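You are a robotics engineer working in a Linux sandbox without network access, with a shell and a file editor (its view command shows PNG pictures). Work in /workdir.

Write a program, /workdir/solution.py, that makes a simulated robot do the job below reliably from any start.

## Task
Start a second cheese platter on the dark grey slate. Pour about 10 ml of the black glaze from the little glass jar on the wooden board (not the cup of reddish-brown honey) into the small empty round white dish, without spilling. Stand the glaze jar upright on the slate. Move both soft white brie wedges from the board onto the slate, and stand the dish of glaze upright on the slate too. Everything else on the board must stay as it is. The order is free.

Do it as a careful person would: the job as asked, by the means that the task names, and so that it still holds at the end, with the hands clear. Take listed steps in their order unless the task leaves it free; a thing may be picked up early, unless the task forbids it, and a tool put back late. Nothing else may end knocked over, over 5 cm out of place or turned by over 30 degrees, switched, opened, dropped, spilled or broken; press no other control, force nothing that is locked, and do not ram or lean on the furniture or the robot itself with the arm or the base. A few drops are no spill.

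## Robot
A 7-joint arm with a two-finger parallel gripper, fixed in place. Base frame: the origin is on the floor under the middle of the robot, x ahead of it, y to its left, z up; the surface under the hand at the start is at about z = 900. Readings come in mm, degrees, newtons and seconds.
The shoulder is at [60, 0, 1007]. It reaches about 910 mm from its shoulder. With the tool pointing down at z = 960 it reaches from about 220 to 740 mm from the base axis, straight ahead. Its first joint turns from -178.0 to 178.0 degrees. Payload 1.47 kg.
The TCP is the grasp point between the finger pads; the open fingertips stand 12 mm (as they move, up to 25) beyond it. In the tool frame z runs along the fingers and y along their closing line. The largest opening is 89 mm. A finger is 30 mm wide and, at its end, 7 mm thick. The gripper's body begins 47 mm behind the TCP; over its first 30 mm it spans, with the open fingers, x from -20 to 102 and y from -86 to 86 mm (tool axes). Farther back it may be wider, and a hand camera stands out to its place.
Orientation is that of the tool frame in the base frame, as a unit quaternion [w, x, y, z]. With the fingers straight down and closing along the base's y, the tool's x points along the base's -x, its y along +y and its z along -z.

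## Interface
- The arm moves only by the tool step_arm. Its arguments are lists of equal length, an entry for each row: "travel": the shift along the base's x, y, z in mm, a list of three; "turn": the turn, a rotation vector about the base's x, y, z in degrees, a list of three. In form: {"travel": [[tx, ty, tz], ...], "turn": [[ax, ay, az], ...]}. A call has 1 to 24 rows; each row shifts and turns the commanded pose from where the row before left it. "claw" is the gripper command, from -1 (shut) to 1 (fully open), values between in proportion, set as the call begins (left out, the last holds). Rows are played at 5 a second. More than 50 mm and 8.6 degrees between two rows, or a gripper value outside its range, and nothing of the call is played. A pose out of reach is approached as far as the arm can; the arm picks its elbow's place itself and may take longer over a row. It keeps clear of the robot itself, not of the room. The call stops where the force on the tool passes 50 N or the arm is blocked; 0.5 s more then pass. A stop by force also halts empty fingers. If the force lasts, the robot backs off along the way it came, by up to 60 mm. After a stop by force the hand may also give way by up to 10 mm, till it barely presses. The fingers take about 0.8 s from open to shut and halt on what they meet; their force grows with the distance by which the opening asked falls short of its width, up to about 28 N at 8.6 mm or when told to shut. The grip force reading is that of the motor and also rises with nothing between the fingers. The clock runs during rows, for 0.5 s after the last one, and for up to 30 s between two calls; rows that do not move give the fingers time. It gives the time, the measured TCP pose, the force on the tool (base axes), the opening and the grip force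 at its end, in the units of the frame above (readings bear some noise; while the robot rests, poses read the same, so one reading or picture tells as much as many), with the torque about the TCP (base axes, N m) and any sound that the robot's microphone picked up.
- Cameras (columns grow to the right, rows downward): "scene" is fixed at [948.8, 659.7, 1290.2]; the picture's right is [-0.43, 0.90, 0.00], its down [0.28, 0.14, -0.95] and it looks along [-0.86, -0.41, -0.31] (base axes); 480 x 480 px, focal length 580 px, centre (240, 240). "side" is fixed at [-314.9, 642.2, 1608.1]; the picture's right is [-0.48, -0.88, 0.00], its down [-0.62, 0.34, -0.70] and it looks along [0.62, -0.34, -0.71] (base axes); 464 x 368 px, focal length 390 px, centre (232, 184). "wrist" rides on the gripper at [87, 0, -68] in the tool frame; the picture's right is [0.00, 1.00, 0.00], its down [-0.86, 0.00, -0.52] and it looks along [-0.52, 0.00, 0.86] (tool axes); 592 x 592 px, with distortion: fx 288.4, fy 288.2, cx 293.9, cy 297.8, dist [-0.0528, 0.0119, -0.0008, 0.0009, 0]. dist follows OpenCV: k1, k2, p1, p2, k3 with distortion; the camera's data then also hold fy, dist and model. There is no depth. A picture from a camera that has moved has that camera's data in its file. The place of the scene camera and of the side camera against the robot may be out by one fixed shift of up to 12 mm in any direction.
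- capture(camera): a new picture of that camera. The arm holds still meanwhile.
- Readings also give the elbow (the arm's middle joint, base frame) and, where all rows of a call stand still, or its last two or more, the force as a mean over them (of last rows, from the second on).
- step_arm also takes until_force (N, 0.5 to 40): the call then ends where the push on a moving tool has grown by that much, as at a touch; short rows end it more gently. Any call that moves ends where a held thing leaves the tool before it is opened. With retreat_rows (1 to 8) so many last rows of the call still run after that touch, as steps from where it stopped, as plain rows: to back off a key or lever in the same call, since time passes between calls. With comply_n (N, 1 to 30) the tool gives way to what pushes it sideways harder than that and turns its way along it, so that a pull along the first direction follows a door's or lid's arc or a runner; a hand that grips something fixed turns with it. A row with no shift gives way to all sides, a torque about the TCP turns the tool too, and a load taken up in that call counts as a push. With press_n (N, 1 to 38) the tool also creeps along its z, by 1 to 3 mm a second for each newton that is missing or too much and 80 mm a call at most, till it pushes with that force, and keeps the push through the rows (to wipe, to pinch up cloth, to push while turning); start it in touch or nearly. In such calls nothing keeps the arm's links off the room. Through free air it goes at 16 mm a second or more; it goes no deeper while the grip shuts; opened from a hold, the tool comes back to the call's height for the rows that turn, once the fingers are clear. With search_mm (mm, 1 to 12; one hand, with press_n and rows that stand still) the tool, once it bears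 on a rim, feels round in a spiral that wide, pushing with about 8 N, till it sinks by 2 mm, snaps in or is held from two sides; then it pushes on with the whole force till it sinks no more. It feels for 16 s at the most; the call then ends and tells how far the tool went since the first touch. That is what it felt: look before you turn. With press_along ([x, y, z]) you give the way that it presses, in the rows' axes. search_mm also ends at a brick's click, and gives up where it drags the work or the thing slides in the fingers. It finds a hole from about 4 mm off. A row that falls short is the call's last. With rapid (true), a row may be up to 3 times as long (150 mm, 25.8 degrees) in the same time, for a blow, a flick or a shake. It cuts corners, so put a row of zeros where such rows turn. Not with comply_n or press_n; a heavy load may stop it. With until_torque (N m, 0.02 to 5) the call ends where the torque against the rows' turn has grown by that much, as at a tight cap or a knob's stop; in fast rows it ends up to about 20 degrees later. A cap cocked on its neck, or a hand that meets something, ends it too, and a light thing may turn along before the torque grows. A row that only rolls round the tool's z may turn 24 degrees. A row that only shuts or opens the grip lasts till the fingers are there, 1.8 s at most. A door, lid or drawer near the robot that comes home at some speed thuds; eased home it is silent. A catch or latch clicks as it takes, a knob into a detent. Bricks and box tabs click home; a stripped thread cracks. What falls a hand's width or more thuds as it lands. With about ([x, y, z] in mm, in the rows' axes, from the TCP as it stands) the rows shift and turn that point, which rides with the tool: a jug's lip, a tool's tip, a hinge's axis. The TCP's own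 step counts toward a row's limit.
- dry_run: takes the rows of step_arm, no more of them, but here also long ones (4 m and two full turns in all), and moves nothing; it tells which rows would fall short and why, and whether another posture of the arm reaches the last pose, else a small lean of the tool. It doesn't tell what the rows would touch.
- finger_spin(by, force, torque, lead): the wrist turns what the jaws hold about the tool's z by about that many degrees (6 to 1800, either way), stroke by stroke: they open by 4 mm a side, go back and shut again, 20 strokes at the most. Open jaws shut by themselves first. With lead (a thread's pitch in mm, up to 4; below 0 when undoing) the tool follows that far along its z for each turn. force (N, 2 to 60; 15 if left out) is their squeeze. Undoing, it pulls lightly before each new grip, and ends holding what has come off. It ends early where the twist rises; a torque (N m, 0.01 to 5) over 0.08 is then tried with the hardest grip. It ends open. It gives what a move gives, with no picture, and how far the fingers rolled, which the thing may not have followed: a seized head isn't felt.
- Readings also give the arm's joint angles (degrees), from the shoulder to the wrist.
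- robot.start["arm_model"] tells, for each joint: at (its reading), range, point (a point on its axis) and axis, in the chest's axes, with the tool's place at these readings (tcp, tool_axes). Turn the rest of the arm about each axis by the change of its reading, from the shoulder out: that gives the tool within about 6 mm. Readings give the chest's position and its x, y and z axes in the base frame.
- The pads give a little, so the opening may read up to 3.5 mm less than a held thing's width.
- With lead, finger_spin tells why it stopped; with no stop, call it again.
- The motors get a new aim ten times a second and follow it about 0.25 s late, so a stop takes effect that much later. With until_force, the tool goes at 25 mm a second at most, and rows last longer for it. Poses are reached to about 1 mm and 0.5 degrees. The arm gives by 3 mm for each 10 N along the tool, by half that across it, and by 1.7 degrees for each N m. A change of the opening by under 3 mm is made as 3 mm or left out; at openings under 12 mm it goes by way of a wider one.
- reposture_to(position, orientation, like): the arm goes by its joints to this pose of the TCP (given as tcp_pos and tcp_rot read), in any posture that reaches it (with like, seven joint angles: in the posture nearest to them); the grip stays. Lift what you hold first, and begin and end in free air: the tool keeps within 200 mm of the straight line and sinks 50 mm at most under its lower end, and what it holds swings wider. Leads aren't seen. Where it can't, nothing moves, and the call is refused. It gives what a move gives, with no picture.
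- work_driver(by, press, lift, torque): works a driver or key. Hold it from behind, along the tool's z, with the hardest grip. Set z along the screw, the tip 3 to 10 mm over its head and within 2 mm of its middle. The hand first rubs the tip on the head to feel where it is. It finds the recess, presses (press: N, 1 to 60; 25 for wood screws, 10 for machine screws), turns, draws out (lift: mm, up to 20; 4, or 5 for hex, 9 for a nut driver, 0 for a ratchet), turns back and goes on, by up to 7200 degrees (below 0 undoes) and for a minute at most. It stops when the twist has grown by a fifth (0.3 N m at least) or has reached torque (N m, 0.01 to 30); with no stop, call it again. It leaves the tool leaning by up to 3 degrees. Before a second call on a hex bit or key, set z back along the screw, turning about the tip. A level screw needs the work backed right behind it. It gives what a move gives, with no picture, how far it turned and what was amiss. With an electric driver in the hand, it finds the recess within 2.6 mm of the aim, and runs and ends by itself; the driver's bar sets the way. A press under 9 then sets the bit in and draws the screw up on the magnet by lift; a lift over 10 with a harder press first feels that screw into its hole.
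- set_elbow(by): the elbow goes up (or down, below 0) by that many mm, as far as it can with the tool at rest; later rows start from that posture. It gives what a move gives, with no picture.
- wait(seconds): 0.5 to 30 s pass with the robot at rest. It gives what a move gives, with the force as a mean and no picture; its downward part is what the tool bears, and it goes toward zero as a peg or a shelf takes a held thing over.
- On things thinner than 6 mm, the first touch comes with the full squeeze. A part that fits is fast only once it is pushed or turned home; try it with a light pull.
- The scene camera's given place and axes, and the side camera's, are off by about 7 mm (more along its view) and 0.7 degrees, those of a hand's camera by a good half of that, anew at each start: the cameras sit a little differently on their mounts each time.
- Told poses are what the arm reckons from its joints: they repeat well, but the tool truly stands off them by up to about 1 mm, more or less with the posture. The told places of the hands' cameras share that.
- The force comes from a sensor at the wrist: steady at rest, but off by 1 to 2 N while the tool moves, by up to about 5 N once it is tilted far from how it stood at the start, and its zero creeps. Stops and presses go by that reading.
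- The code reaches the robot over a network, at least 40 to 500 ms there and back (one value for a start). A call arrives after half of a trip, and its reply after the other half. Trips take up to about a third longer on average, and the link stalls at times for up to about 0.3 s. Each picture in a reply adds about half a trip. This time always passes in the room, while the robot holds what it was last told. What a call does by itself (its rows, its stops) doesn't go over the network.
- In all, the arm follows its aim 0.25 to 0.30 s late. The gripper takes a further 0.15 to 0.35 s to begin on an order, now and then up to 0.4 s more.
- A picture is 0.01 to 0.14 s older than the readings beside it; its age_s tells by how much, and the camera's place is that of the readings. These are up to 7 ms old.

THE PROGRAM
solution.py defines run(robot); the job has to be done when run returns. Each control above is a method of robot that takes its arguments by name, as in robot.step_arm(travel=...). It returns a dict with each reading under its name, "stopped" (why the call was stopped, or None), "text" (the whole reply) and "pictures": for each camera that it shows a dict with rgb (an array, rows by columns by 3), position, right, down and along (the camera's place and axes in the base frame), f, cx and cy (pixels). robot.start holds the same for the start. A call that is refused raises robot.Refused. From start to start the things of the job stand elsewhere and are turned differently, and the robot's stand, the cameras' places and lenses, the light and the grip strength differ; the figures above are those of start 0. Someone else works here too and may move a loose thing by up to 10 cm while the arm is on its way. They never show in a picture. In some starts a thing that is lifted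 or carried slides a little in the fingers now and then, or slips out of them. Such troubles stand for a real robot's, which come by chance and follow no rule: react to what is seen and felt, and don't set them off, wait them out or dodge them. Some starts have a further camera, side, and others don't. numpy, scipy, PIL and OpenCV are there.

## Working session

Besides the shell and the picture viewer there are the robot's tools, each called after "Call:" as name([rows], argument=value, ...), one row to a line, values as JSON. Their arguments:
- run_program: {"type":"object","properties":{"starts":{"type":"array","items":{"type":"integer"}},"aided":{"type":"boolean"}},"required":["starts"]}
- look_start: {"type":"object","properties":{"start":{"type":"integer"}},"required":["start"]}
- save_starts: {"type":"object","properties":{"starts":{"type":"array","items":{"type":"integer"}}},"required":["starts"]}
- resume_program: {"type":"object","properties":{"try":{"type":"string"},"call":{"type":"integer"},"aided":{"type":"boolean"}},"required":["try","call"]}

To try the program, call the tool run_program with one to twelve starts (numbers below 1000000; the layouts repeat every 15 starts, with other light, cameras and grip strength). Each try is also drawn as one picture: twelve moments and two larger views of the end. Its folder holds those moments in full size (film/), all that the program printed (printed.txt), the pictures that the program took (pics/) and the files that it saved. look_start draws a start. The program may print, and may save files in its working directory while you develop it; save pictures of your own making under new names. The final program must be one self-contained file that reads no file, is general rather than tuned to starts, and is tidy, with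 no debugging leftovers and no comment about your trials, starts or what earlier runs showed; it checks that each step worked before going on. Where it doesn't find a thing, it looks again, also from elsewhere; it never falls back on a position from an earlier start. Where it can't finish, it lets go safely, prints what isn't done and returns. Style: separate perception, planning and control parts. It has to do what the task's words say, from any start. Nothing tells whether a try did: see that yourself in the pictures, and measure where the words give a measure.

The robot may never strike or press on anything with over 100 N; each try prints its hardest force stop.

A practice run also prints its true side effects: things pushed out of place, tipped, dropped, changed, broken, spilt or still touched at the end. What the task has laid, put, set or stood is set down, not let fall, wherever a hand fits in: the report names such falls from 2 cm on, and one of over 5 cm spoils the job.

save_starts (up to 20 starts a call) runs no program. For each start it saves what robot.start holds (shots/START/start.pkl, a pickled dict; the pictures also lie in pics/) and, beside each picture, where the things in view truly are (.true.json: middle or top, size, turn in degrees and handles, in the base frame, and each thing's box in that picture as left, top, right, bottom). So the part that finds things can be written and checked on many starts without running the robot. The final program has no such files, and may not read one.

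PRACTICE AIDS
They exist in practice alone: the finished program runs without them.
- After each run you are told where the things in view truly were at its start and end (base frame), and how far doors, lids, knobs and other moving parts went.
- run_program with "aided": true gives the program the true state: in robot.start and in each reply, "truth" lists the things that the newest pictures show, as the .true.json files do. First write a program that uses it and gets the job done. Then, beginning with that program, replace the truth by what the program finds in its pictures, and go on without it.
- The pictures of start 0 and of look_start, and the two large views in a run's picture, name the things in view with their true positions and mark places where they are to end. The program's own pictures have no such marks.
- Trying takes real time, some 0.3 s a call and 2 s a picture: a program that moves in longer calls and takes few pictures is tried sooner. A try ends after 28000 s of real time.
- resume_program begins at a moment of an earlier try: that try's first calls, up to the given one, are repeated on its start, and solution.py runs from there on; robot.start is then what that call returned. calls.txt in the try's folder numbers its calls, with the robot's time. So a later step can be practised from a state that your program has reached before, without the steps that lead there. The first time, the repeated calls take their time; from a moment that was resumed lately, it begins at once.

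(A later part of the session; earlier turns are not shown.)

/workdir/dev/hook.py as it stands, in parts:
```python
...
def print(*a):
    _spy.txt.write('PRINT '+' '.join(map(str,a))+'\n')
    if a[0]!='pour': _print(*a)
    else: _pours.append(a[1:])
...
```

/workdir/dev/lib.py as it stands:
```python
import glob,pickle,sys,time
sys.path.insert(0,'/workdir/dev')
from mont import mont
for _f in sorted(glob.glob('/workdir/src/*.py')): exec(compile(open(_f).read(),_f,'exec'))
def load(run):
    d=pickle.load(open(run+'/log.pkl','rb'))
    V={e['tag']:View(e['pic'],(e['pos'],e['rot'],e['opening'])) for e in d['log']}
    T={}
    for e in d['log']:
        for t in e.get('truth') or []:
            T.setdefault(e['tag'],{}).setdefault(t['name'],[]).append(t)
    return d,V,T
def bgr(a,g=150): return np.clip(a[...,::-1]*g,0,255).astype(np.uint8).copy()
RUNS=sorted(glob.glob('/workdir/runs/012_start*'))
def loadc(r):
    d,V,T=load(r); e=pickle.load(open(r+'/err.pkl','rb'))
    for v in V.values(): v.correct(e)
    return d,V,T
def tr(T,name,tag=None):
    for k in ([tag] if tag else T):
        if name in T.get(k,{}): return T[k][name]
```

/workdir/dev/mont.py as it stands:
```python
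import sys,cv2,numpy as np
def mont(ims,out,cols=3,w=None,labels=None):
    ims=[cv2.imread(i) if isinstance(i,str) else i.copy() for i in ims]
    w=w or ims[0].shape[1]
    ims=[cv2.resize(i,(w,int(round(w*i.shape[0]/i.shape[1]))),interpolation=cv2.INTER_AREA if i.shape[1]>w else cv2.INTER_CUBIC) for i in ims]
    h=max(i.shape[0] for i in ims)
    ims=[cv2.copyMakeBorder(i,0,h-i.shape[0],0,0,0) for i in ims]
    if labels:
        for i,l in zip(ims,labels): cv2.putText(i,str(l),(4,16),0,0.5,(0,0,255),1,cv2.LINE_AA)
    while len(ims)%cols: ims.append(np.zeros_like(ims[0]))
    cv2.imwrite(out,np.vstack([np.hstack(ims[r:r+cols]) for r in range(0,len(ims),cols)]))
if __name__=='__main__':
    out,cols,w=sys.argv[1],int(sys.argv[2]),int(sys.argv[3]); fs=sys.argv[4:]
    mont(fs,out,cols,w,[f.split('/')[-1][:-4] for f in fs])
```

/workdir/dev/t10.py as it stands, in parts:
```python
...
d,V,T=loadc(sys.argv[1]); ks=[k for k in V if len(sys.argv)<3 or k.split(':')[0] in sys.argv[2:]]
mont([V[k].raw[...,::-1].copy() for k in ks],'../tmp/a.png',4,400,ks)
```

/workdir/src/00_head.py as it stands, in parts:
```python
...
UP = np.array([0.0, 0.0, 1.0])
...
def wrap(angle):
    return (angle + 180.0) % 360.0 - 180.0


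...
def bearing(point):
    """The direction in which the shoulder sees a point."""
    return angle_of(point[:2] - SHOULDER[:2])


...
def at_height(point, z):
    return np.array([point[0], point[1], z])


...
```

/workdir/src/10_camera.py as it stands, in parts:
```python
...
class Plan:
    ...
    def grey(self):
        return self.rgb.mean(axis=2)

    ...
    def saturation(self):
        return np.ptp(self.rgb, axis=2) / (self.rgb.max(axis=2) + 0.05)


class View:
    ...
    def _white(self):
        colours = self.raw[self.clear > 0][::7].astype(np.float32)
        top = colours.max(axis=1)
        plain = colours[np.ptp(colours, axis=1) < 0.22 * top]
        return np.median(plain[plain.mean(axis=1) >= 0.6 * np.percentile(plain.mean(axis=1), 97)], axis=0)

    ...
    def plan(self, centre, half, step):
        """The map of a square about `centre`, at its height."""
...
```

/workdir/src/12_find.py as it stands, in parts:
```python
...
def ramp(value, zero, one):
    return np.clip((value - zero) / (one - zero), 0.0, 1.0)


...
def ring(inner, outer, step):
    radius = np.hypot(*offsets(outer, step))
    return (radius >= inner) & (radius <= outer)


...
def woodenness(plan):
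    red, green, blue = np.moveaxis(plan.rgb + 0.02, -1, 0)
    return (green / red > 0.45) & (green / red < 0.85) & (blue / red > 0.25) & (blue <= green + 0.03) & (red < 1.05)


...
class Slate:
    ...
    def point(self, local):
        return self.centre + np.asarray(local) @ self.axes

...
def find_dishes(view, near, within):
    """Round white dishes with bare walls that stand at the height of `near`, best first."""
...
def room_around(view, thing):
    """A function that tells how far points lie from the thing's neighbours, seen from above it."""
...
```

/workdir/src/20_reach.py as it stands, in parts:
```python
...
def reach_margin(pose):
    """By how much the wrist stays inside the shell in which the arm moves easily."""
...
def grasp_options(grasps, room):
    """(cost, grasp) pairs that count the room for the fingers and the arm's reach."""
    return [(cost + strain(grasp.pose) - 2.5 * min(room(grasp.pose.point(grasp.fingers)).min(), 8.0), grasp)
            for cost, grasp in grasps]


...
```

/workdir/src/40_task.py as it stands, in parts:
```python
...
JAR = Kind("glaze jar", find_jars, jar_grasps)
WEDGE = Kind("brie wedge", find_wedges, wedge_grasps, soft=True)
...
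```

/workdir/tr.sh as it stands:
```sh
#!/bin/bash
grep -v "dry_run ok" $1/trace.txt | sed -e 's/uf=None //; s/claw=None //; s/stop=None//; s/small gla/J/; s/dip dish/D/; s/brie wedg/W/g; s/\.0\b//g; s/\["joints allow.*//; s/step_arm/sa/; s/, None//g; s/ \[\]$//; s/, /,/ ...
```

```bash
cd /workdir/dev; cat > grasps.py <<'E'
from lib import *
ims=[];lab=[]
for r in sys.argv[1:]:
    d,V,T=loadc(r); ks=list(V)
    for k,nxt in zip(ks,ks[1:]+['']):
        if 'locate' not in k or 'search' in k or 'dump' in k: continue
        v=V[k]
        for kind,z in ((JAR,916.),(WEDGE,916.)):
            for th in kind.find(v,at_height(v.pos,z),15):
                room=room_around(v,th); O=sorted(grasp_options(kind.grasps(th),room),key=lambda o:o[0]); c,g=O[0]
                p=v.plan(th.foot+10*UP,80,0.6); im=bgr(p.rgb); m=room(p.grid)<0; im[m]=im[m]//2+np.array([100,0,0],np.uint8)
                for q in g.pose.point(g.fingers):
                    u=(q[:2]-p.corner[:2])/p.step; cv2.circle(im,(int(u[1]),int(u[0])),2,(0,255,0),-1)
                ims.append(im); lab.append(f"{r[-2:]} {k[:3]} c{c:.0f} h{wrap(g.pose.heading-bearing(th.foot)):.0f} l{g.pose.lean:.0f} w{g.width:.0f} r{room(g.pose.point(g.fingers)).min():.0f} m{reach_margin(g.pose):.0f}")
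mont(ims,'../tmp/a.png',5,300,lab)
E
python grasps.py ../runs/016_start3* ../runs/016_start41 ../runs/013_start30; python - <<'E'
from lib import *
d,V,T=loadc('../runs/016_start43'); v=V['18:locate/pick']; D=find_dishes(v,np.array([534,53,900.]),50)[0]
p=v.plan(D.foot+29.5*UP,36,1.); i=ring(0,36,1.); print(np.percentile(p.grey[i],(5,50,90)),np.percentile(p.saturation[i],(50,90)),v._white())
E
```

```text
[0.60798366 1.03764164 1.26403515] [0.05081613 0.0722694 ] [163. 159. 149.]
```

View /workdir/tmp/a.png

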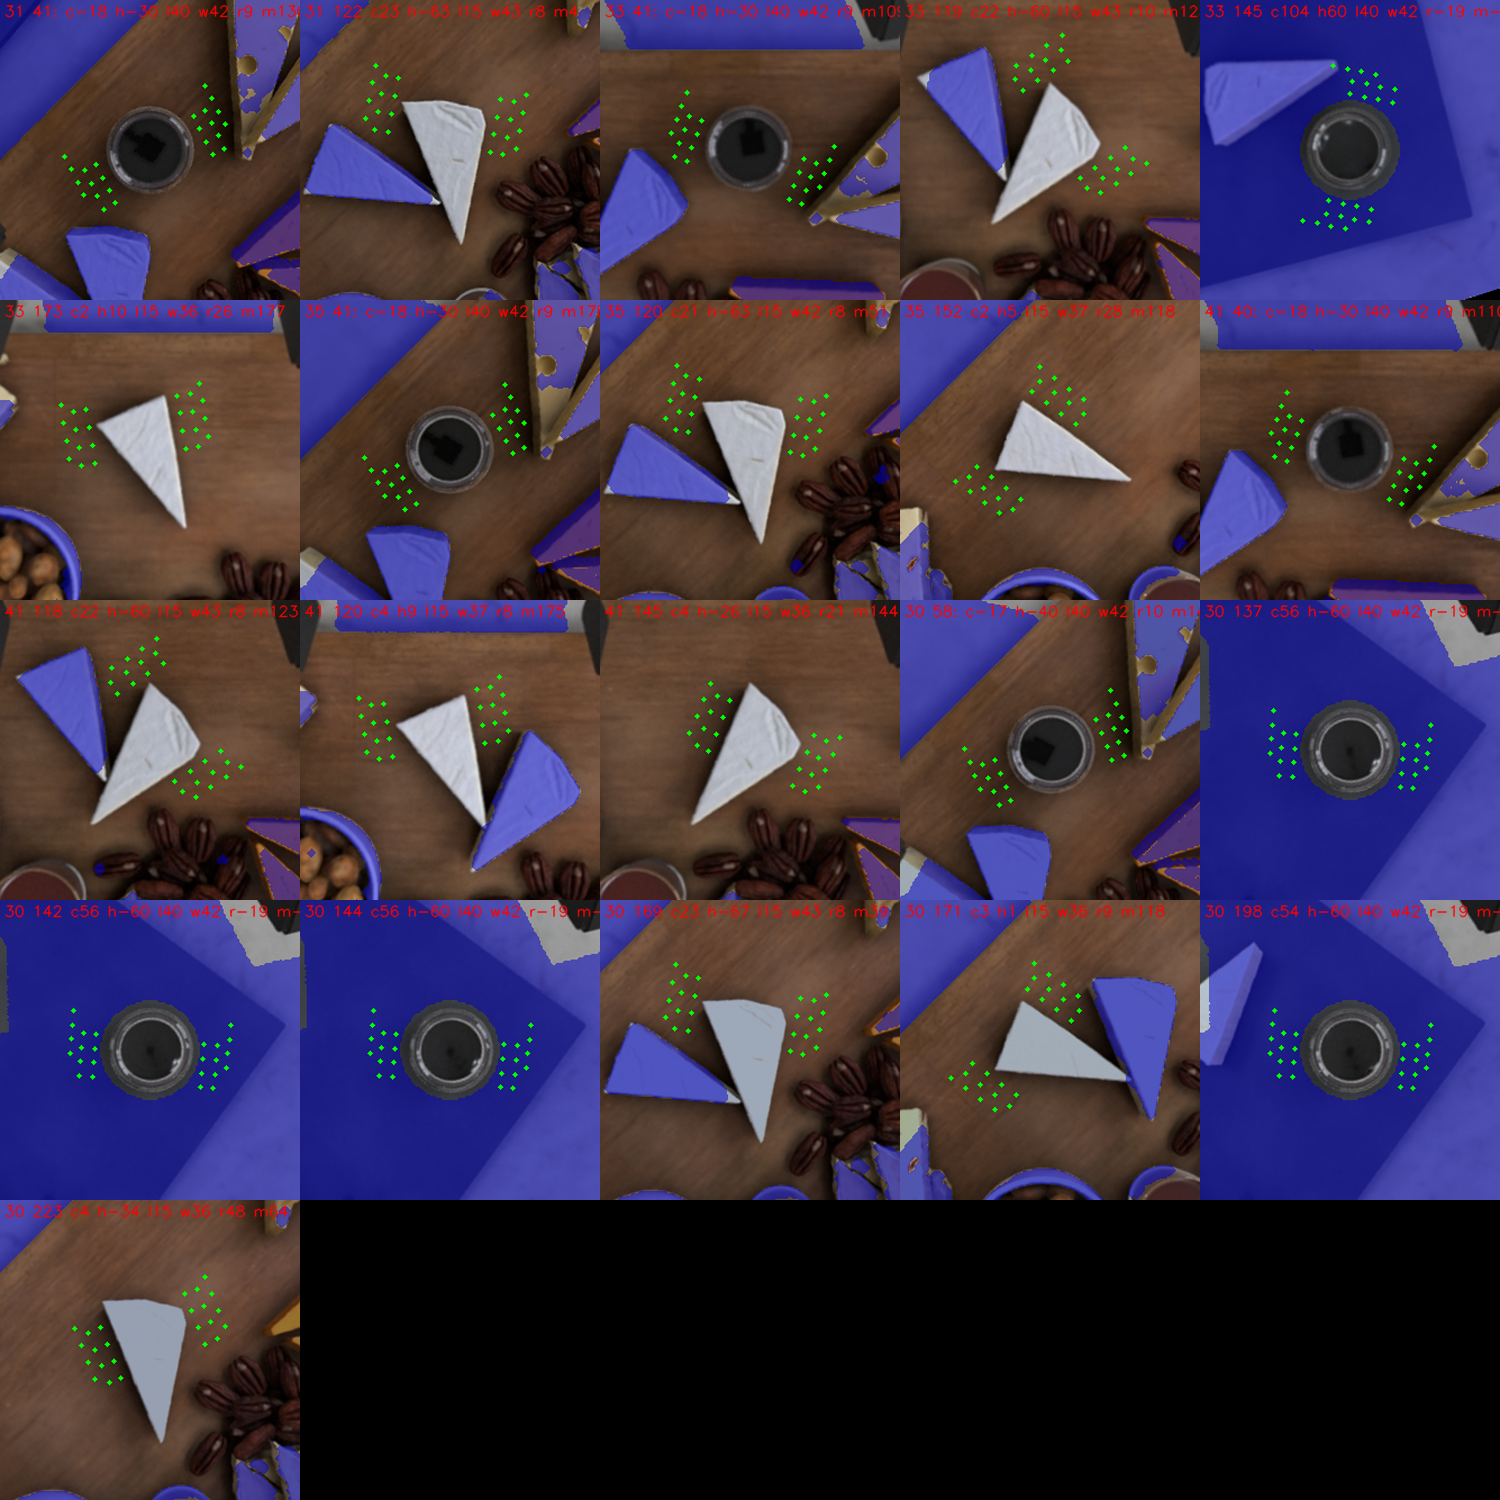

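```bash
cd /workdir; for r in runs/016_start{31,33,35,41}; do echo $r; ./tr.sh $r 200 | grep -A1 "capture pour" | grep -v '^--' | paste - - | sed -E "s/.*'J',\[[0-9,-]+\],([0-9]+).*pour ([0-9]+) .*/\2:\1/" | tr '\n' ' '; echo; ./tr.sh $r 400 | grep -E "stop=" | grep -v "changed by as much" | head -3;  done; cd dev; cat > t12.py <<'E'
from lib import *
ims=[]
for r,k in (('016_start31','41'),('016_start41','118'),('013_start30','171'),('016_start35','120')):
    d,V,T=loadc('../runs/'+r); v=[V[q] for q in V if q.startswith(k+':')][0]
    p=v.plan(at_height(v.pos,926),130,1.0); red,green,blue=np.moveaxis(ndimage.gaussian_filter(p.rgb,(1,1,0)),-1,0)
    hue=(green-blue)/(np.abs(red-blue)+0.02); w=woodenness(p)&p.seen
    print(np.percentile(hue[w],(5,25,50,75,95)).round(2),np.percentile(p.saturation[w],(5,25,50,75,95)).round(2),np.percentile(p.grey[w],(5,25,50,75,95)).round(2))
    free=w&(np.abs(hue-np.median(hue[w]))<0.15)&(p.grey>0.4*np.median(p.grey[w]))
    ims+= [bgr(p.rgb),cv2.applyColorMap((ramp(hue,0,0.8)*255).astype(np.uint8),cv2.COLORMAP_JET),bgr(p.rgb*free[...,None],250)]
mont(ims,'../tmp/a.png',6,262)
E
python t12.py
```

```text
runs/016_start31
26:26 30:30 34:34 36:36 38:38 40:40 42:42 44:44 46:46 48:48 50:50 52:52 54:54 56:56 58:58 60:60 62:62 
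runs/016_start33
26:26 30:30 34:34 36:36 38:38 40:40 42:42 44:44 46:46 48:48 50:50 52:52 54:54 56:56 58:58 60:60 
runs/016_start35
26:26 30:30 34:34 36:36 38:38 40:40 42:42 44:44 46:46 48:48 50:50 52:52 54:54 56:56 58:58 60:60 
runs/016_start41
26:26 30:30 34:34 36:36 38:38 40:40 42:42 44:44 46:46 48:48 50:50 52:52 54:54 56:56 58:58 60:60 
[0.19 0.34 0.37 0.38 0.46] [0.37 0.43 0.47 0.51 0.58] [0.14 0.29 0.38 0.44 0.57]
[0.11 0.33 0.37 0.39 0.51] [0.36 0.43 0.47 0.5  0.58] [0.14 0.27 0.39 0.46 0.55]
[0.08 0.33 0.35 0.37 0.5 ] [0.32 0.39 0.43 0.47 0.55] [0.15 0.32 0.44 0.52 0.6 ]
[0.12 0.35 0.39 0.4  0.54] [0.37 0.45 0.49 0.53 0.6 ] [0.15 0.27 0.4  0.47 0.6 ]
```

View /workdir/tmp/a.png

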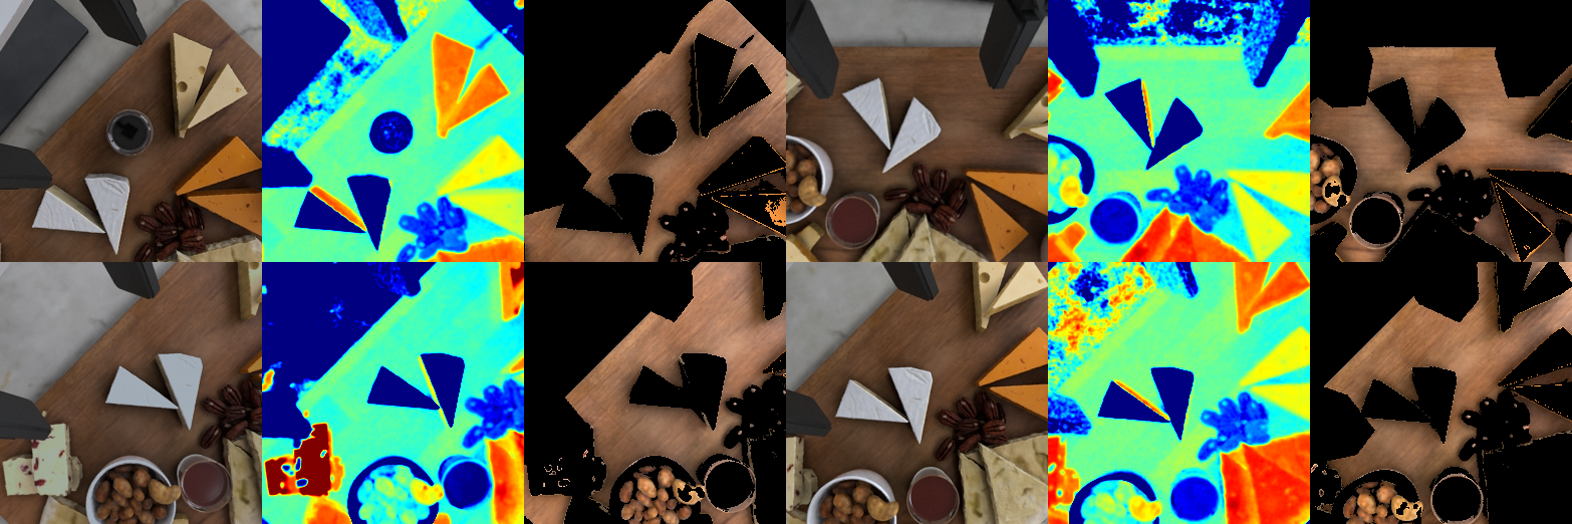

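```bash
cd /workdir; cut -c1-175 runs/003_start3/printed.txt | sed -e "s/'stopped': None, //; s/'tcp_rot': \[[^]]*\], //; s/'wrist_torque': \[[^]]*\], //; s/, None, None//; s/\.0\b//g" | head -40; echo; cut -c1-230 runs/004_start5/printed.txt | sed -e "s/'stopped': None, //; s/'tcp_rot': \[[^]]*\], //; s/'wrist_torque': \[[^]]*\], //; s/, None, None//; s/\.0\b//g" | head -60
```

```text
cam [ 86.501027     0.42699897 -67.2       ]
v {'t': 8.3, 'tcp_pos': [462.6, 288.5, 953.2], 'ft_force': [-0.4, -0.4, 0.1], 'grip
v {'t': 10, 'tcp_pos': [456.7, 308.3, 955.6], 'ft_force': [1.8, 0, 0], 'gr
v {'t': 11.3, 'tcp_pos': [441.9, 359, 953.6], 'ft_force': [2.9, -0.2, -0.6], 'wrist_torque': [-0.05, 0.28, -0.29],
v {'t': 12.4, 'tcp_pos': [435.8, 369.9, 956], 'ft_force': [3.3, 0.1, -0.6], 
down {'t': 23.4, 'tcp_pos': [613, 96.3, 943.4], 'ft_force': [0.5, -0.4, -1.5], '
t: 25
tcp_pos: [612.7, 96.3, 943.3]
tcp_rot: [-0.03, 0.92, 0.079, 0.382]
ft_force: [0.3, -0.1, -1.5]
mean force: [0.21, -0.18, -1.45]
wrist_torque: [0.02, -0.12, 0.01]
gripper_width: 62.1
grasp_force: 0.1
joint angles: [23.4, 3.8, -18.8, 139.6, -27.3, -9.3, 24.1]
elbow: [130, 12, 1295.8]
chest position: [-0, -0.1, 1007]
chest axes: [[1, 0, 0], [0, 1, 0], [0, 0, 1]]
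grip {'t': 27, 'tcp_pos': [612.7, 96.4, 943.4], 'ft_force': [0.3, -0.3, -1.4], 
lift {'t': 28.7, 'tcp_pos': [612.5, 94.4, 1013.4], 'ft_force': [0.5, -1.3, -1.3], 'wrist_torque': [0.09, -0.01, 0.08],
[{'name': 'small glaze jar', 'centre': [619, 96, 1005], 'size': [43, 42, 39], 'yaw': -93, 'tilt': 4, 'foot_top_z': [984, 1026]}]
t: 30.3
tcp_pos: [612.2, 96.3, 1012.8]
tcp_rot: [-0.03, 0.92, 0.078, 0.382]
ft_force: [0.5, 0, -1.5]
mean force: [0.52, 0.08, -1.67]
wrist_torque: [0, -0.02, 0]
gripper_width: 41.5
grasp_force: 27.6
joint angles: [-0.6, -5.4, 10.9, 137.1, 2.9, 3, -2]
elbow: [84, 10, 1303.9]
chest position: [-0, -0.1, 1007]
chest axes: [[1, 0, 0], [0, 1, 0], [0, 0, 1]]
over {'t': 35, 'tcp_pos': [468.5, 272.1, 989.2], 'ft_force': [-2.9, 0, -0.4], 'wrist_torque': [-0.01, -0.33, -0.
15 39.7 [-2.08, -0.19, -0.74] [0.04, -0.28, -0.16] None [{'name': 'small glaze jar', 'centre': [467, 274, 970], 'size': [43, 42, 39], 'yaw': 5, 'tilt': 9, 'foot_
30 44.5 [-1.38, -0.18, -0.65] [0.01, -0.22, -0.06] None [{'name': 'small glaze jar', 'centre': [469, 271, 967], 'size': [43, 42, 39], 'yaw': 6, 'tilt': 24, 'foot
40 48.8 [-1.08, -0.17, -0.57] [0.02, -0.17, -0.02] None [{'name': 'small glaze jar', 'centre': [468, 270, 965], 'size': [43, 42, 39], 'yaw': 7, 'tilt': 34, 'foot
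45 52.6 [-0.44, -0.09, -0.58] [0.01, -0.07, 0] None [{'name': 'small glaze jar', 'centre': [468, 269, 965], 'size': [43, 42, 39], 'yaw': 8, 'tilt': 39, 'foot_t
50 56.4 [0.14, 0.41, -0.71] [-0.05, 0.02, 0] None [{'name': 'small glaze jar', 'centre': [468, 269, 965], 'size': [43, 42, 39], 'yaw': 9, 'tilt': 44, 'foot_top
54 60.9 [0.05, -0.03, -0.67] [0.02, -0.01, 0] None [{'name': 'small glaze jar', 'centre': [469, 270, 964], 'size': [43, 42, 39], 'yaw': 9, 'tilt': 48, 'foot_to

([35, 605, 915], 45, 0)
down {'t': 14.4, 'tcp_pos': [79.6, 600.5, 943.5], 'ft_force': [0, 0, 0.1], 'gripper_width': 26.5, 'grasp_force': 0, 'joint angle
([35, 605, 915], 45, 0)
grip {'t': 16.2, 'tcp_pos': [79.3, 600.5, 943.7], 'ft_force': [-0.7, 0, 0.5], 'gripper_width': 6.4, 'grasp_force': 27.4, 'joint angle
([37, 603, 915], 47, 1)
lift {'t': 18.2, 'tcp_pos': [79.2, 600.7, 994], 'ft_force': [0, -0.2, -0.7], 'gripper_width': 6.4, 'grasp_force': 27.4, 'joint ang
([37, 604, 965], 47, 1)
([477, 145, 963], -26, 1)
set {'stopped': "stopped in row 8: the force on the tool changed by as much as was asked; the commanded pose now lies on the row's line, as far along as the tool got", 't': 30.5, 'tcp_pos': [486.8, 102.4, 952.8], 'tcp_rot': [-0.14
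t: 30.5
tcp_pos: [486.8, 102.4, 952.8]
tcp_rot: [-0.142, 0.972, 0.151, 0.107]
ft_force: [-0.5, 0, 0.5]
wrist_torque: [-0.02, 0.04, -0.03]
gripper_width: 6.4
grasp_force: 27.3
joint angles: [45.7, -16, -37.1, 137.6, 9.8, 43.3, -15.4]
elbow: [54.1, -50.9, 1299.9]
joints allow a turn about the tool's z of: [200, -210]
chest position: [0, -0.1, 1006.9]
chest axes: [[1, 0, 0], [0, 1, 0], [0, 0, 1]]
stopped in row 8: the force on the tool changed by as much as was asked; the commanded pose now lies on the row's line, as far along as the tool got [486.66626163 102.61296494 952.14967242]
([477, 144, 924], -26, 1)
([477, 144, 924], -26, 0)
down {'t': 53.1, 'tcp_pos': [401.4, 536.5, 941.8], 'ft_force': [-0.3, 0, -0.1], 'gripper_width': 62, 'grasp_force': 0, 'joint a
grip {'t': 56, 'tcp_pos': [400.9, 537.2, 944.2], 'ft_force': [-2.3, -0.1, 4.2], 'gripper_width': 41.6, 'grasp_force': 27.4, 'joint a
([406, 544, 936], -45, 0)
lift {'t': 59.1, 'tcp_pos': [401, 537.5, 1014.3], 'ft_force': [-0.2, 0, -1], 'gripper_width': 41.6, 'grasp_force': 27.7, 'joint a
([406, 544, 1005], -44, 0)
over {'t': 66.7, 'tcp_pos': [458.9, 168.8, 994.4], 'ft_force': [-0.1, -0.3, -0.7], 'gripper_width': 41.6, 'grasp_force': 27.3, 'joint a
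([464, 162, 986], -154, 0) ([477, 144, 924], -26, 0, None, None)
20 75 ([460, 166, 976], -153, 20)
34 82.3 ([459, 169, 972], -151, 34)
38 88.6 ([459, 168, 972], -151, 38)
42 95.1 ([458, 169, 970], -150, 42)
46 101.4 ([458, 169, 971], -150, 45)
50 120.2 ([457, 169, 970], -149, 48)
54 126.5 ([458, 169, 970], -149, 52)
58 147.9 ([458, 169, 971], -148, 56)
62 154.6 ([459, 168, 971], -147, 60)
66 174.8 ([459, 169, 971], -147, 64)
70 181.1 ([459, 167, 971], -146, 68)
74 204.1 ([462, 165, 970], -146, 69)
78 210.5 ([462, 164, 970], -144, 73)
set {'stopped': "stopped in row 7: the force on the tool changed by as much as was asked; the commanded pose now lies on the row's line, as far along as the tool got", 't': 239.5, 'tcp_pos': [392.9, 219.7, 938], 'tcp_rot': [0.14
[392.60982275 219.32376791 932.26303459]
([399, 212, 931], -154, 10)
([400, 211, 928], -154, 0)
wid 39.18900784065612 -7.471559176592377 1.1052893128015833
down {'t': 278.8, 'tcp_pos': [456.7, 520.1, 945.3], 'ft_force': [0.4, 0.2, -0.2], 'gripper_width': 50, 'grasp_force': 0, 'joint an
[([486, 478, 926], [[500, 518, 926], [500, 518, 926], [462, 464, 927], [496, 451, 925]], 935), ([474, 525, 926], None, None, [[515, 532, 930], [454, 540, 925], [450, 
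46 46.1 0.3 [0.3, 0.3, -0.4]
43 43.3 0 [0.2, 0.5, -0.2]
40 41.2 2.1 [0.2, 0.6, 0.2]
37 39.2 5.2 [0.2, 0.6, 0.4]
[([486, 478, 926], [[500, 518, 926], [500, 518, 926], [462, 464, 927], [496, 451, 925]], 935), ([475, 523, 926], None, None, [[515, 532, 930], [453, 537, 925], [452, 
lift {'t': 289.6, 'tcp_pos': [457.1, 520.6, 996.4], 'ft_force': [0.2, 0.3, -0.6], 'gripper_width': 38.8, 'grasp_force': 4.4, 'joint an
[([486, 478, 926], [[500, 518, 926], [500, 518, 926], [462, 464, 927], [496, 451, 925]], 935), ([476, 523, 976], None, None, [[516, 533, 980], [454, 537, 976], [453, 
```

```bash
cd /workdir && ls -la . src dev runs && cat build.sh tr.sh && cat src/00_head.py src/10_camera.py
```

```text
.:
total 96
drwxr-xr-x  9 agent agent  4096 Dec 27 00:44 .
drwxr-xr-x 22 root  root   4096 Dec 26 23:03 ..
-rwxr-xr-x  1 agent agent   354 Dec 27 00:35 build.sh
drwxr-xr-x  2 agent agent  4096 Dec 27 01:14 dev
drwxr-xr-x  2 agent agent  4096 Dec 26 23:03 pics
drwxr-xr-x 28 agent agent  4096 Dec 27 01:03 runs
drwxr-xr-x 17 agent agent  4096 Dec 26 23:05 shots
-rw-r--r--  1 agent agent 51483 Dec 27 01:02 solution.py
drwxr-xr-x  2 agent agent  4096 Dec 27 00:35 src
drwxr-xr-x  3 agent agent  4096 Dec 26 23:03 start0
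drwxr-xr-x  2 agent agent  4096 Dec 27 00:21 tmp
-rwxr-xr-x  1 agent agent   255 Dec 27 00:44 tr.sh

dev:
total 124
drwxr-xr-x 2 agent agent 4096 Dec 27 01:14 .
drwxr-xr-x 9 agent agent 4096 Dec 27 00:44 ..
-rw-r--r-- 1 agent agent 4079 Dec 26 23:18 base.py
-rw-r--r-- 1 agent agent 3300 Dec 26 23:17 cam.py
-rw-r--r-- 1 agent agent  277 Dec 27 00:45 dumponly.py
-rw-r--r-- 1 agent agent  967 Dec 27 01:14 grasps.py
-rw-r--r-- 1 agent agent 2610 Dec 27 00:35 hook.py
-rw-r--r-- 1 agent agent  846 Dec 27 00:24 lib.py
-rw-r--r-- 1 agent agent  838 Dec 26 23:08 mont.py
-rw-r--r-- 1 agent agent 1373 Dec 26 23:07 p1.py
-rw-r--r-- 1 agent agent 1955 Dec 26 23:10 p2.py
-rw-r--r-- 1 agent agent 4359 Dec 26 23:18 p3.py
-rw-r--r-- 1 agent agent 2555 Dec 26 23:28 p4.py
-rw-r--r-- 1 agent agent  556 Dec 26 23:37 p5.py
-rw-r--r-- 1 agent agent  721 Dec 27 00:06 p6.py
-rw-r--r-- 1 agent agent 1711 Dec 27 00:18 p7.py
-rw-r--r-- 1 agent agent  715 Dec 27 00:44 pools.py
-rw-r--r-- 1 agent agent  508 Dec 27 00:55 sidepour.py
-rw-r--r-- 1 agent agent  678 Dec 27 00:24 t1.py
-rw-r--r-- 1 agent agent  186 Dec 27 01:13 t10.py
-rw-r--r-- 1 agent agent  601 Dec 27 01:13 t11.py
-rw-r--r-- 1 agent agent  793 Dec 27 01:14 t12.py
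-rw-r--r-- 1 agent agent  395 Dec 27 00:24 t2.py
-rw-r--r-- 1 agent agent 1528 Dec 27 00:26 t3.py
-rw-r--r-- 1 agent agent  729 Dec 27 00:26 t4.py
-rw-r--r-- 1 agent agent 1235 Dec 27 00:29 t5.py
-rw-r--r-- 1 agent agent  485 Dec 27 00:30 t6.py
-rw-r--r-- 1 agent agent  425 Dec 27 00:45 t7.py
-rw-r--r-- 1 agent agent  733 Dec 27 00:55 t8.py
-rw-r--r-- 1 agent agent  711 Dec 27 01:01 t9.py

runs:
total 112
drwxr-xr-x 28 agent agent 4096 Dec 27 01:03 .
drwxr-xr-x  9 agent agent 4096 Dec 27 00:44 ..
drwxr-xr-x  4 agent agent 4096 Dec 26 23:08 002_start3
drwxr-xr-x  4 agent agent 4096 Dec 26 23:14 003_start3
drwxr-xr-x  4 agent agent 4096 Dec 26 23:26 004_start5
drwxr-xr-x  4 agent agent 4096 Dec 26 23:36 005_start9
drwxr-xr-x  3 agent agent 4096 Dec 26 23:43 006_start9
drwxr-xr-x  3 agent agent 4096 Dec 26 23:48 007_start9
drwxr-xr-x  3 agent agent 4096 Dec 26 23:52 008_start9
drwxr-xr-x  3 agent agent 4096 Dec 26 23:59 009_start9
drwxr-xr-x  3 agent agent 4096 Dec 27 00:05 010_start9
drwxr-xr-x  4 agent agent 4096 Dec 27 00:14 011_start9
drwxr-xr-x  4 agent agent 4096 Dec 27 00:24 012_start15
drwxr-xr-x  4 agent agent 4096 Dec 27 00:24 012_start16
drwxr-xr-x  4 agent agent 4096 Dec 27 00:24 012_start17
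drwxr-xr-x  4 agent agent 4096 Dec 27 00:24 012_start22
drwxr-xr-x  4 agent agent 4096 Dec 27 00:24 012_start25
drwxr-xr-x  4 agent agent 4096 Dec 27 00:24 012_start26
drwxr-xr-x  4 agent agent 4096 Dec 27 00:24 012_start28
drwxr-xr-x  4 agent agent 4096 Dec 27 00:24 012_start29
drwxr-xr-x  4 agent agent 4096 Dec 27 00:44 013_start30
drwxr-xr-x  4 agent agent 4096 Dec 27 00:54 014_start30
drwxr-xr-x  3 agent agent 4096 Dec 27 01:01 015_start30
drwxr-xr-x  4 agent agent 4096 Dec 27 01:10 016_start31
drwxr-xr-x  4 agent agent 4096 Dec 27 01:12 016_start33
drwxr-xr-x  4 agent agent 4096 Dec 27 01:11 016_start35
drwxr-xr-x  4 agent agent 4096 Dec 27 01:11 016_start41
drwxr-xr-x  4 agent agent 4096 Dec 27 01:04 016_start43

src:
total 64
drwxr-xr-x 2 agent agent  4096 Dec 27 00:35 .
drwxr-xr-x 9 agent agent  4096 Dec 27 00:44 ..
-rw-r--r-- 1 agent agent  3470 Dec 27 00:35 00_head.py
-rw-r--r-- 1 agent agent  6751 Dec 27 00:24 10_camera.py
-rw-r--r-- 1 agent agent 13421 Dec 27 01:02 12_find.py
-rw-r--r-- 1 agent agent  7592 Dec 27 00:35 20_reach.py
-rw-r--r-- 1 agent agent  5926 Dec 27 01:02 30_arm.py
-rw-r--r-- 1 agent agent 11713 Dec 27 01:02 40_task.py
#!/bin/bash
# usage: build.sh [dev|dump]
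cd /workdir; python - "$1" <<'P'
import glob,sys
s='\n\n\n'.join(open(f).read().strip('\n') for f in sorted(glob.glob('src/*.py')))+'\n'
if sys.argv[1] in('dev','dump'): s+=open('dev/hook.py').read().replace('__DUMP__',str(sys.argv[1]=='dump'))
open('solution.py','w').write(s); compile(s,'solution.py','exec')
P
#!/bin/bash
grep -v "dry_run ok" $1/trace.txt | sed -e 's/uf=None //; s/claw=None //; s/stop=None//; s/small gla/J/; s/dip dish/D/; s/brie wedg/W/g; s/\.0\b//g; s/\["joints allow.*//; s/step_arm/sa/; s/, None//g; s/ \[\]$//; s/, /,/g' | cut -c1-${2:-170}
"""Start a second cheese platter on the slate.

The empty dish goes onto the slate first, so that nothing brimming is carried. The glaze is
poured into it there, the jar is stood beside it and the two brie wedges follow.
Lengths are in mm, angles in degrees, forces in N, all in the robot's base frame.
"""
from dataclasses import dataclass, replace
from functools import cached_property
from itertools import chain, combinations, product

import cv2
import numpy as np
from scipy import ndimage
from scipy.optimize import least_squares
from scipy.spatial import distance
from scipy.spatial.transform import Rotation

# ------------------------------------------------------------------ the things and the hand

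COUNTER_Z = 900.0
BOARD_Z = COUNTER_Z + 16.0
SLATE_Z = COUNTER_Z + 9.0
SLATE_HALF = np.array([150.0, 100.0])
DISH_RADIUS, DISH_HEIGHT = 42.5, 29.5
JAR_RADIUS, JAR_LIP_RADIUS, JAR_BORE_RADIUS, JAR_HEIGHT = 21.0, 17.0, 13.7, 39.0
GLAZE_LEVEL, POOL_LEVEL = 35.0, 10.0  # above the foot of the jar and of the dish
WEDGE_HEIGHT = 19.0

SHOULDER = np.array([60.0, 0.0, 1007.0])
FULL_OPENING = 89.0
FINGER_HALF_WIDTH = 15.0
UP = np.array([0.0, 0.0, 1.0])
TCP = np.zeros(3)


class Trouble(Exception):
    """A step did not work; the text says why."""


# ------------------------------------------------------------------ geometry

def sin(angle):
    return np.sin(np.radians(angle))


def cos(angle):
    return np.cos(np.radians(angle))


def wrap(angle):
    return (angle + 180.0) % 360.0 - 180.0


def toward(angle):
    """The level unit vector at this angle from the base's x."""
    return np.array([cos(angle), sin(angle), 0.0])


def angle_of(vector):
    return float(np.degrees(np.arctan2(vector[1], vector[0])))


def bearing(point):
    """The direction in which the shoulder sees a point."""
    return angle_of(point[:2] - SHOULDER[:2])


def apart(a, b):
    """The level distance between two points."""
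    return float(np.hypot(a[0] - b[0], a[1] - b[1]))


def at_height(point, z):
    return np.array([point[0], point[1], z])


def turned(rotation_vector):
    return Rotation.from_rotvec(rotation_vector, degrees=True).as_matrix()


def turn_between(before, after):
    return Rotation.from_matrix(after @ before.T).as_rotvec(degrees=True)


def finger_length(opening):
    """How far the fingertips stand beyond the TCP; they swing on 55 mm links."""
    return np.sqrt(55.0 ** 2 - (35.5 - (FULL_OPENING - opening) / 2) ** 2) - 30.0


@dataclass(frozen=True)
class Pose:
    """A pose of the tool. The camera's side of the hand faces `heading`; from straight down,
    the fingers swing toward the heading by `lean` and then about it by `roll`."""
    pos: np.ndarray
    heading: float
    lean: float
    roll: float = 0.0

    @cached_property
    def rot(self):
        ahead = toward(self.heading)
        across = np.cross(ahead, UP)
        down = np.column_stack([ahead, across, -UP])
        return turned(ahead * self.roll) @ turned(across * self.lean) @ down

    def point(self, local):
        return self.pos + np.asarray(local) @ self.rot.T

    def local(self, point):
        return (point - self.pos) @ self.rot

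    def moved(self, shift):
        return replace(self, pos=self.pos + shift)


def pose_with(local, point, heading, lean, roll=0.0):
    """The pose in which the tool's point `local` lies at `point`."""
    pose = Pose(np.asarray(point, float), heading, lean, roll)
    return pose.moved(-pose.rot @ local)


# ------------------------------------------------------------------ perception: cameras

@dataclass
class Plan:
    """A picture redrawn as a map of one level plane; rows run along x and columns along y."""
    rgb: np.ndarray
    seen: np.ndarray
    corner: np.ndarray
    step: float

    def points(self, rows, columns):
        return self.corner + self.step * np.stack([rows, columns, np.zeros_like(rows)], -1)

    def sample(self, layer, points):
        """The values of `layer`, an array of the map's shape, at these points."""
        cells = (np.asarray(points)[..., :2] - self.corner[:2]) / self.step
        return ndimage.map_coordinates(layer.astype(np.float32), np.moveaxis(cells, -1, 0), order=1)

    @property
    def grid(self):
        return self.points(*np.indices(self.seen.shape))

    @property
    def grey(self):
        return self.rgb.mean(axis=2)

    @property
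    def saturation(self):
        return np.ptp(self.rgb, axis=2) / (self.rgb.max(axis=2) + 0.05)


class View:
    """One picture and its camera. Colours are scaled so that the bare counter reads about 1."""

    def __init__(self, picture, hand=None):
        self.raw = np.ascontiguousarray(picture["rgb"], np.uint8)
        self.matrix = np.array([[picture["f"], 0, picture["cx"]],
                                [0, picture.get("fy", picture["f"]), picture["cy"]], [0, 0, 1]], float)
        self.distortion = np.array(picture.get("dist", np.zeros(5)), float)
        self.told = (np.array(picture["position"], float),
                     Rotation.from_matrix(np.column_stack([picture[axis] for axis in ("right", "down", "along")])).as_matrix())
        self.correct(np.zeros(6))
        self.clear = np.ones(self.raw.shape[:2], np.uint8)
        if hand is not None:
            self._hide_hand(*hand)
        self.rgb = self.raw.astype(np.float32) / self._white()

    def correct(self, error):
        """Apply the camera's mounting error: a shift and a turn in its own axes."""
        pos, rot = self.told
        self.pos, self.rot = pos + rot @ error[:3], rot @ turned(error[3:])

    def _hide_hand(self, pos, rot, opening):
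        inner, tip = opening / 2 - 4.0, finger_length(opening) + 4.0
        finger = [(x, y, z) for x in (-19.0, 19.0) for y, z in
                  ((inner, tip), (inner + 18.0, tip), (inner + 28.0, -22.0), (inner, -25.0))]
        link = [(x, y, z) for x in (-21.0, 21.0) for y, z in
                ((inner, -20.0), (inner + 30.0, -18.0), (85.0, -50.0), (22.0, -47.0))]
        body = [(x, y, z) for y in (-90.0, -45.0, 0.0, 45.0, 90.0) for x, z in ((38.0, -44.0), (25.0, -75.0))]
        for part in (finger, link, body):
            for mirror in (1.0, -1.0):
                pixels = self.pixels(pos + (np.array(part) * [1.0, mirror, 1.0]) @ rot.T)
                cv2.fillConvexPoly(self.clear, cv2.convexHull(pixels.astype(np.int32)), 0)

    def _white(self):
        colours = self.raw[self.clear > 0][::7].astype(np.float32)
        top = colours.max(axis=1)
        plain = colours[np.ptp(colours, axis=1) < 0.22 * top]
        return np.median(plain[plain.mean(axis=1) >= 0.6 * np.percentile(plain.mean(axis=1), 97)], axis=0)

    def pixels(self, points):
        local = (np.asarray(points, float) - self.pos) @ self.rot
        depth = np.maximum(local[..., 2], 1.0)
        x, y = np.clip(local[..., 0] / depth, -2, 2), np.clip(local[..., 1] / depth, -2, 2)
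        k1, k2, p1, p2, k3 = self.distortion
        r = x * x + y * y
        gain = 1 + r * (k1 + r * (k2 + r * k3))
        bent = np.stack([x * gain + 2 * p1 * x * y + p2 * (r + 2 * x * x),
                         y * gain + 2 * p2 * x * y + p1 * (r + 2 * y * y)], -1)
        return bent * self.matrix.diagonal()[:2] + self.matrix[:2, 2]

    def rays(self, pixels):
        """Unit rays through these pixels, in the camera's own axes."""
        flat = cv2.undistortPointsIter(np.asarray(pixels, float).reshape(-1, 1, 2), self.matrix, self.distortion,
                                       None, None, (cv2.TERM_CRITERIA_COUNT, 20, 0.0)).reshape(-1, 2)
        rays = np.column_stack([flat, np.ones(len(flat))])
        return rays / np.linalg.norm(rays, axis=1, keepdims=True)

    def colours(self, points):
        """The colours at a two-dimensional array of points, and which of them are in sight."""
        pixels = self.pixels(points).astype(np.float32)
        return (cv2.remap(self.rgb, pixels, None, cv2.INTER_LINEAR),
                cv2.remap(self.clear, pixels, None, cv2.INTER_NEAREST) > 0)

    def plan(self, centre, half, step):
        """The map of a square about `centre`, at its height."""
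        cells = 2 * int(half / step) + 1
        corner = centre - step * (cells // 2) * np.array([1.0, 1.0, 0.0])
        plan = Plan(None, np.empty((cells, cells), bool), corner, step)
        plan.rgb, plan.seen = self.colours(plan.grid)
        return plan


def meet_rays(a, rays_a, b, rays_b):
    """Where pairs of rays from two views come closest, and by how many pixels they miss."""
    da, db, base = rays_a @ a.rot.T, rays_b @ b.rot.T, b.pos - a.pos
    c = np.sum(da * db, axis=1)
    reach = (da @ base - c * (db @ base)) / (1 - c * c + 1e-9)
    normal = np.cross(da, db)
    gap = normal @ base / (np.linalg.norm(normal, axis=1) + 1e-9)
    return a.pos + da * reach[:, None], gap / np.maximum(reach, 1.0) * a.matrix[0, 0]


def mounting_error(views):
    """The error in the hand camera's mounting that makes these views of one scene agree."""
    sift = cv2.SIFT_create(contrastThreshold=0.015, enable_precise_upscale=True)
    found = [sift.detectAndCompute(cv2.cvtColor(view.raw, cv2.COLOR_RGB2GRAY), view.clear) for view in views]
    marks = [(view, view.rays([spot.pt for spot in spots]), looks)
             for view, (spots, looks) in zip(views, found) if len(spots) > 10]
    pairs = []
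    for (a, rays_a, looks_a), (b, rays_b, looks_b) in combinations(marks, 2):
        matches = np.array([(best.queryIdx, best.trainIdx) for best, second in cv2.BFMatcher().knnMatch(looks_a, looks_b, k=2)
                            if best.distance < 0.75 * second.distance], int).reshape(-1, 2)
        rays_a, rays_b = rays_a[matches[:, 0]], rays_b[matches[:, 1]]
        points, miss = meet_rays(a, rays_a, b, rays_b)
        sound = (np.abs(miss) < 15.0) & (np.abs(points[:, 2] - COUNTER_Z - 25.0) < 55.0)
        if sound.sum() > 8:
            pairs.append((a, rays_a[sound], b, rays_b[sound]))

    def misfit(error):
        for view in views:
            view.correct(error)
        return np.concatenate([meet_rays(*pair)[1] for pair in pairs] + [error[:3] / 4.0, error[3:] / 0.4])

    error = least_squares(misfit, np.zeros(6), loss="cauchy", f_scale=0.7).x
    misfit(error)
    return error
```

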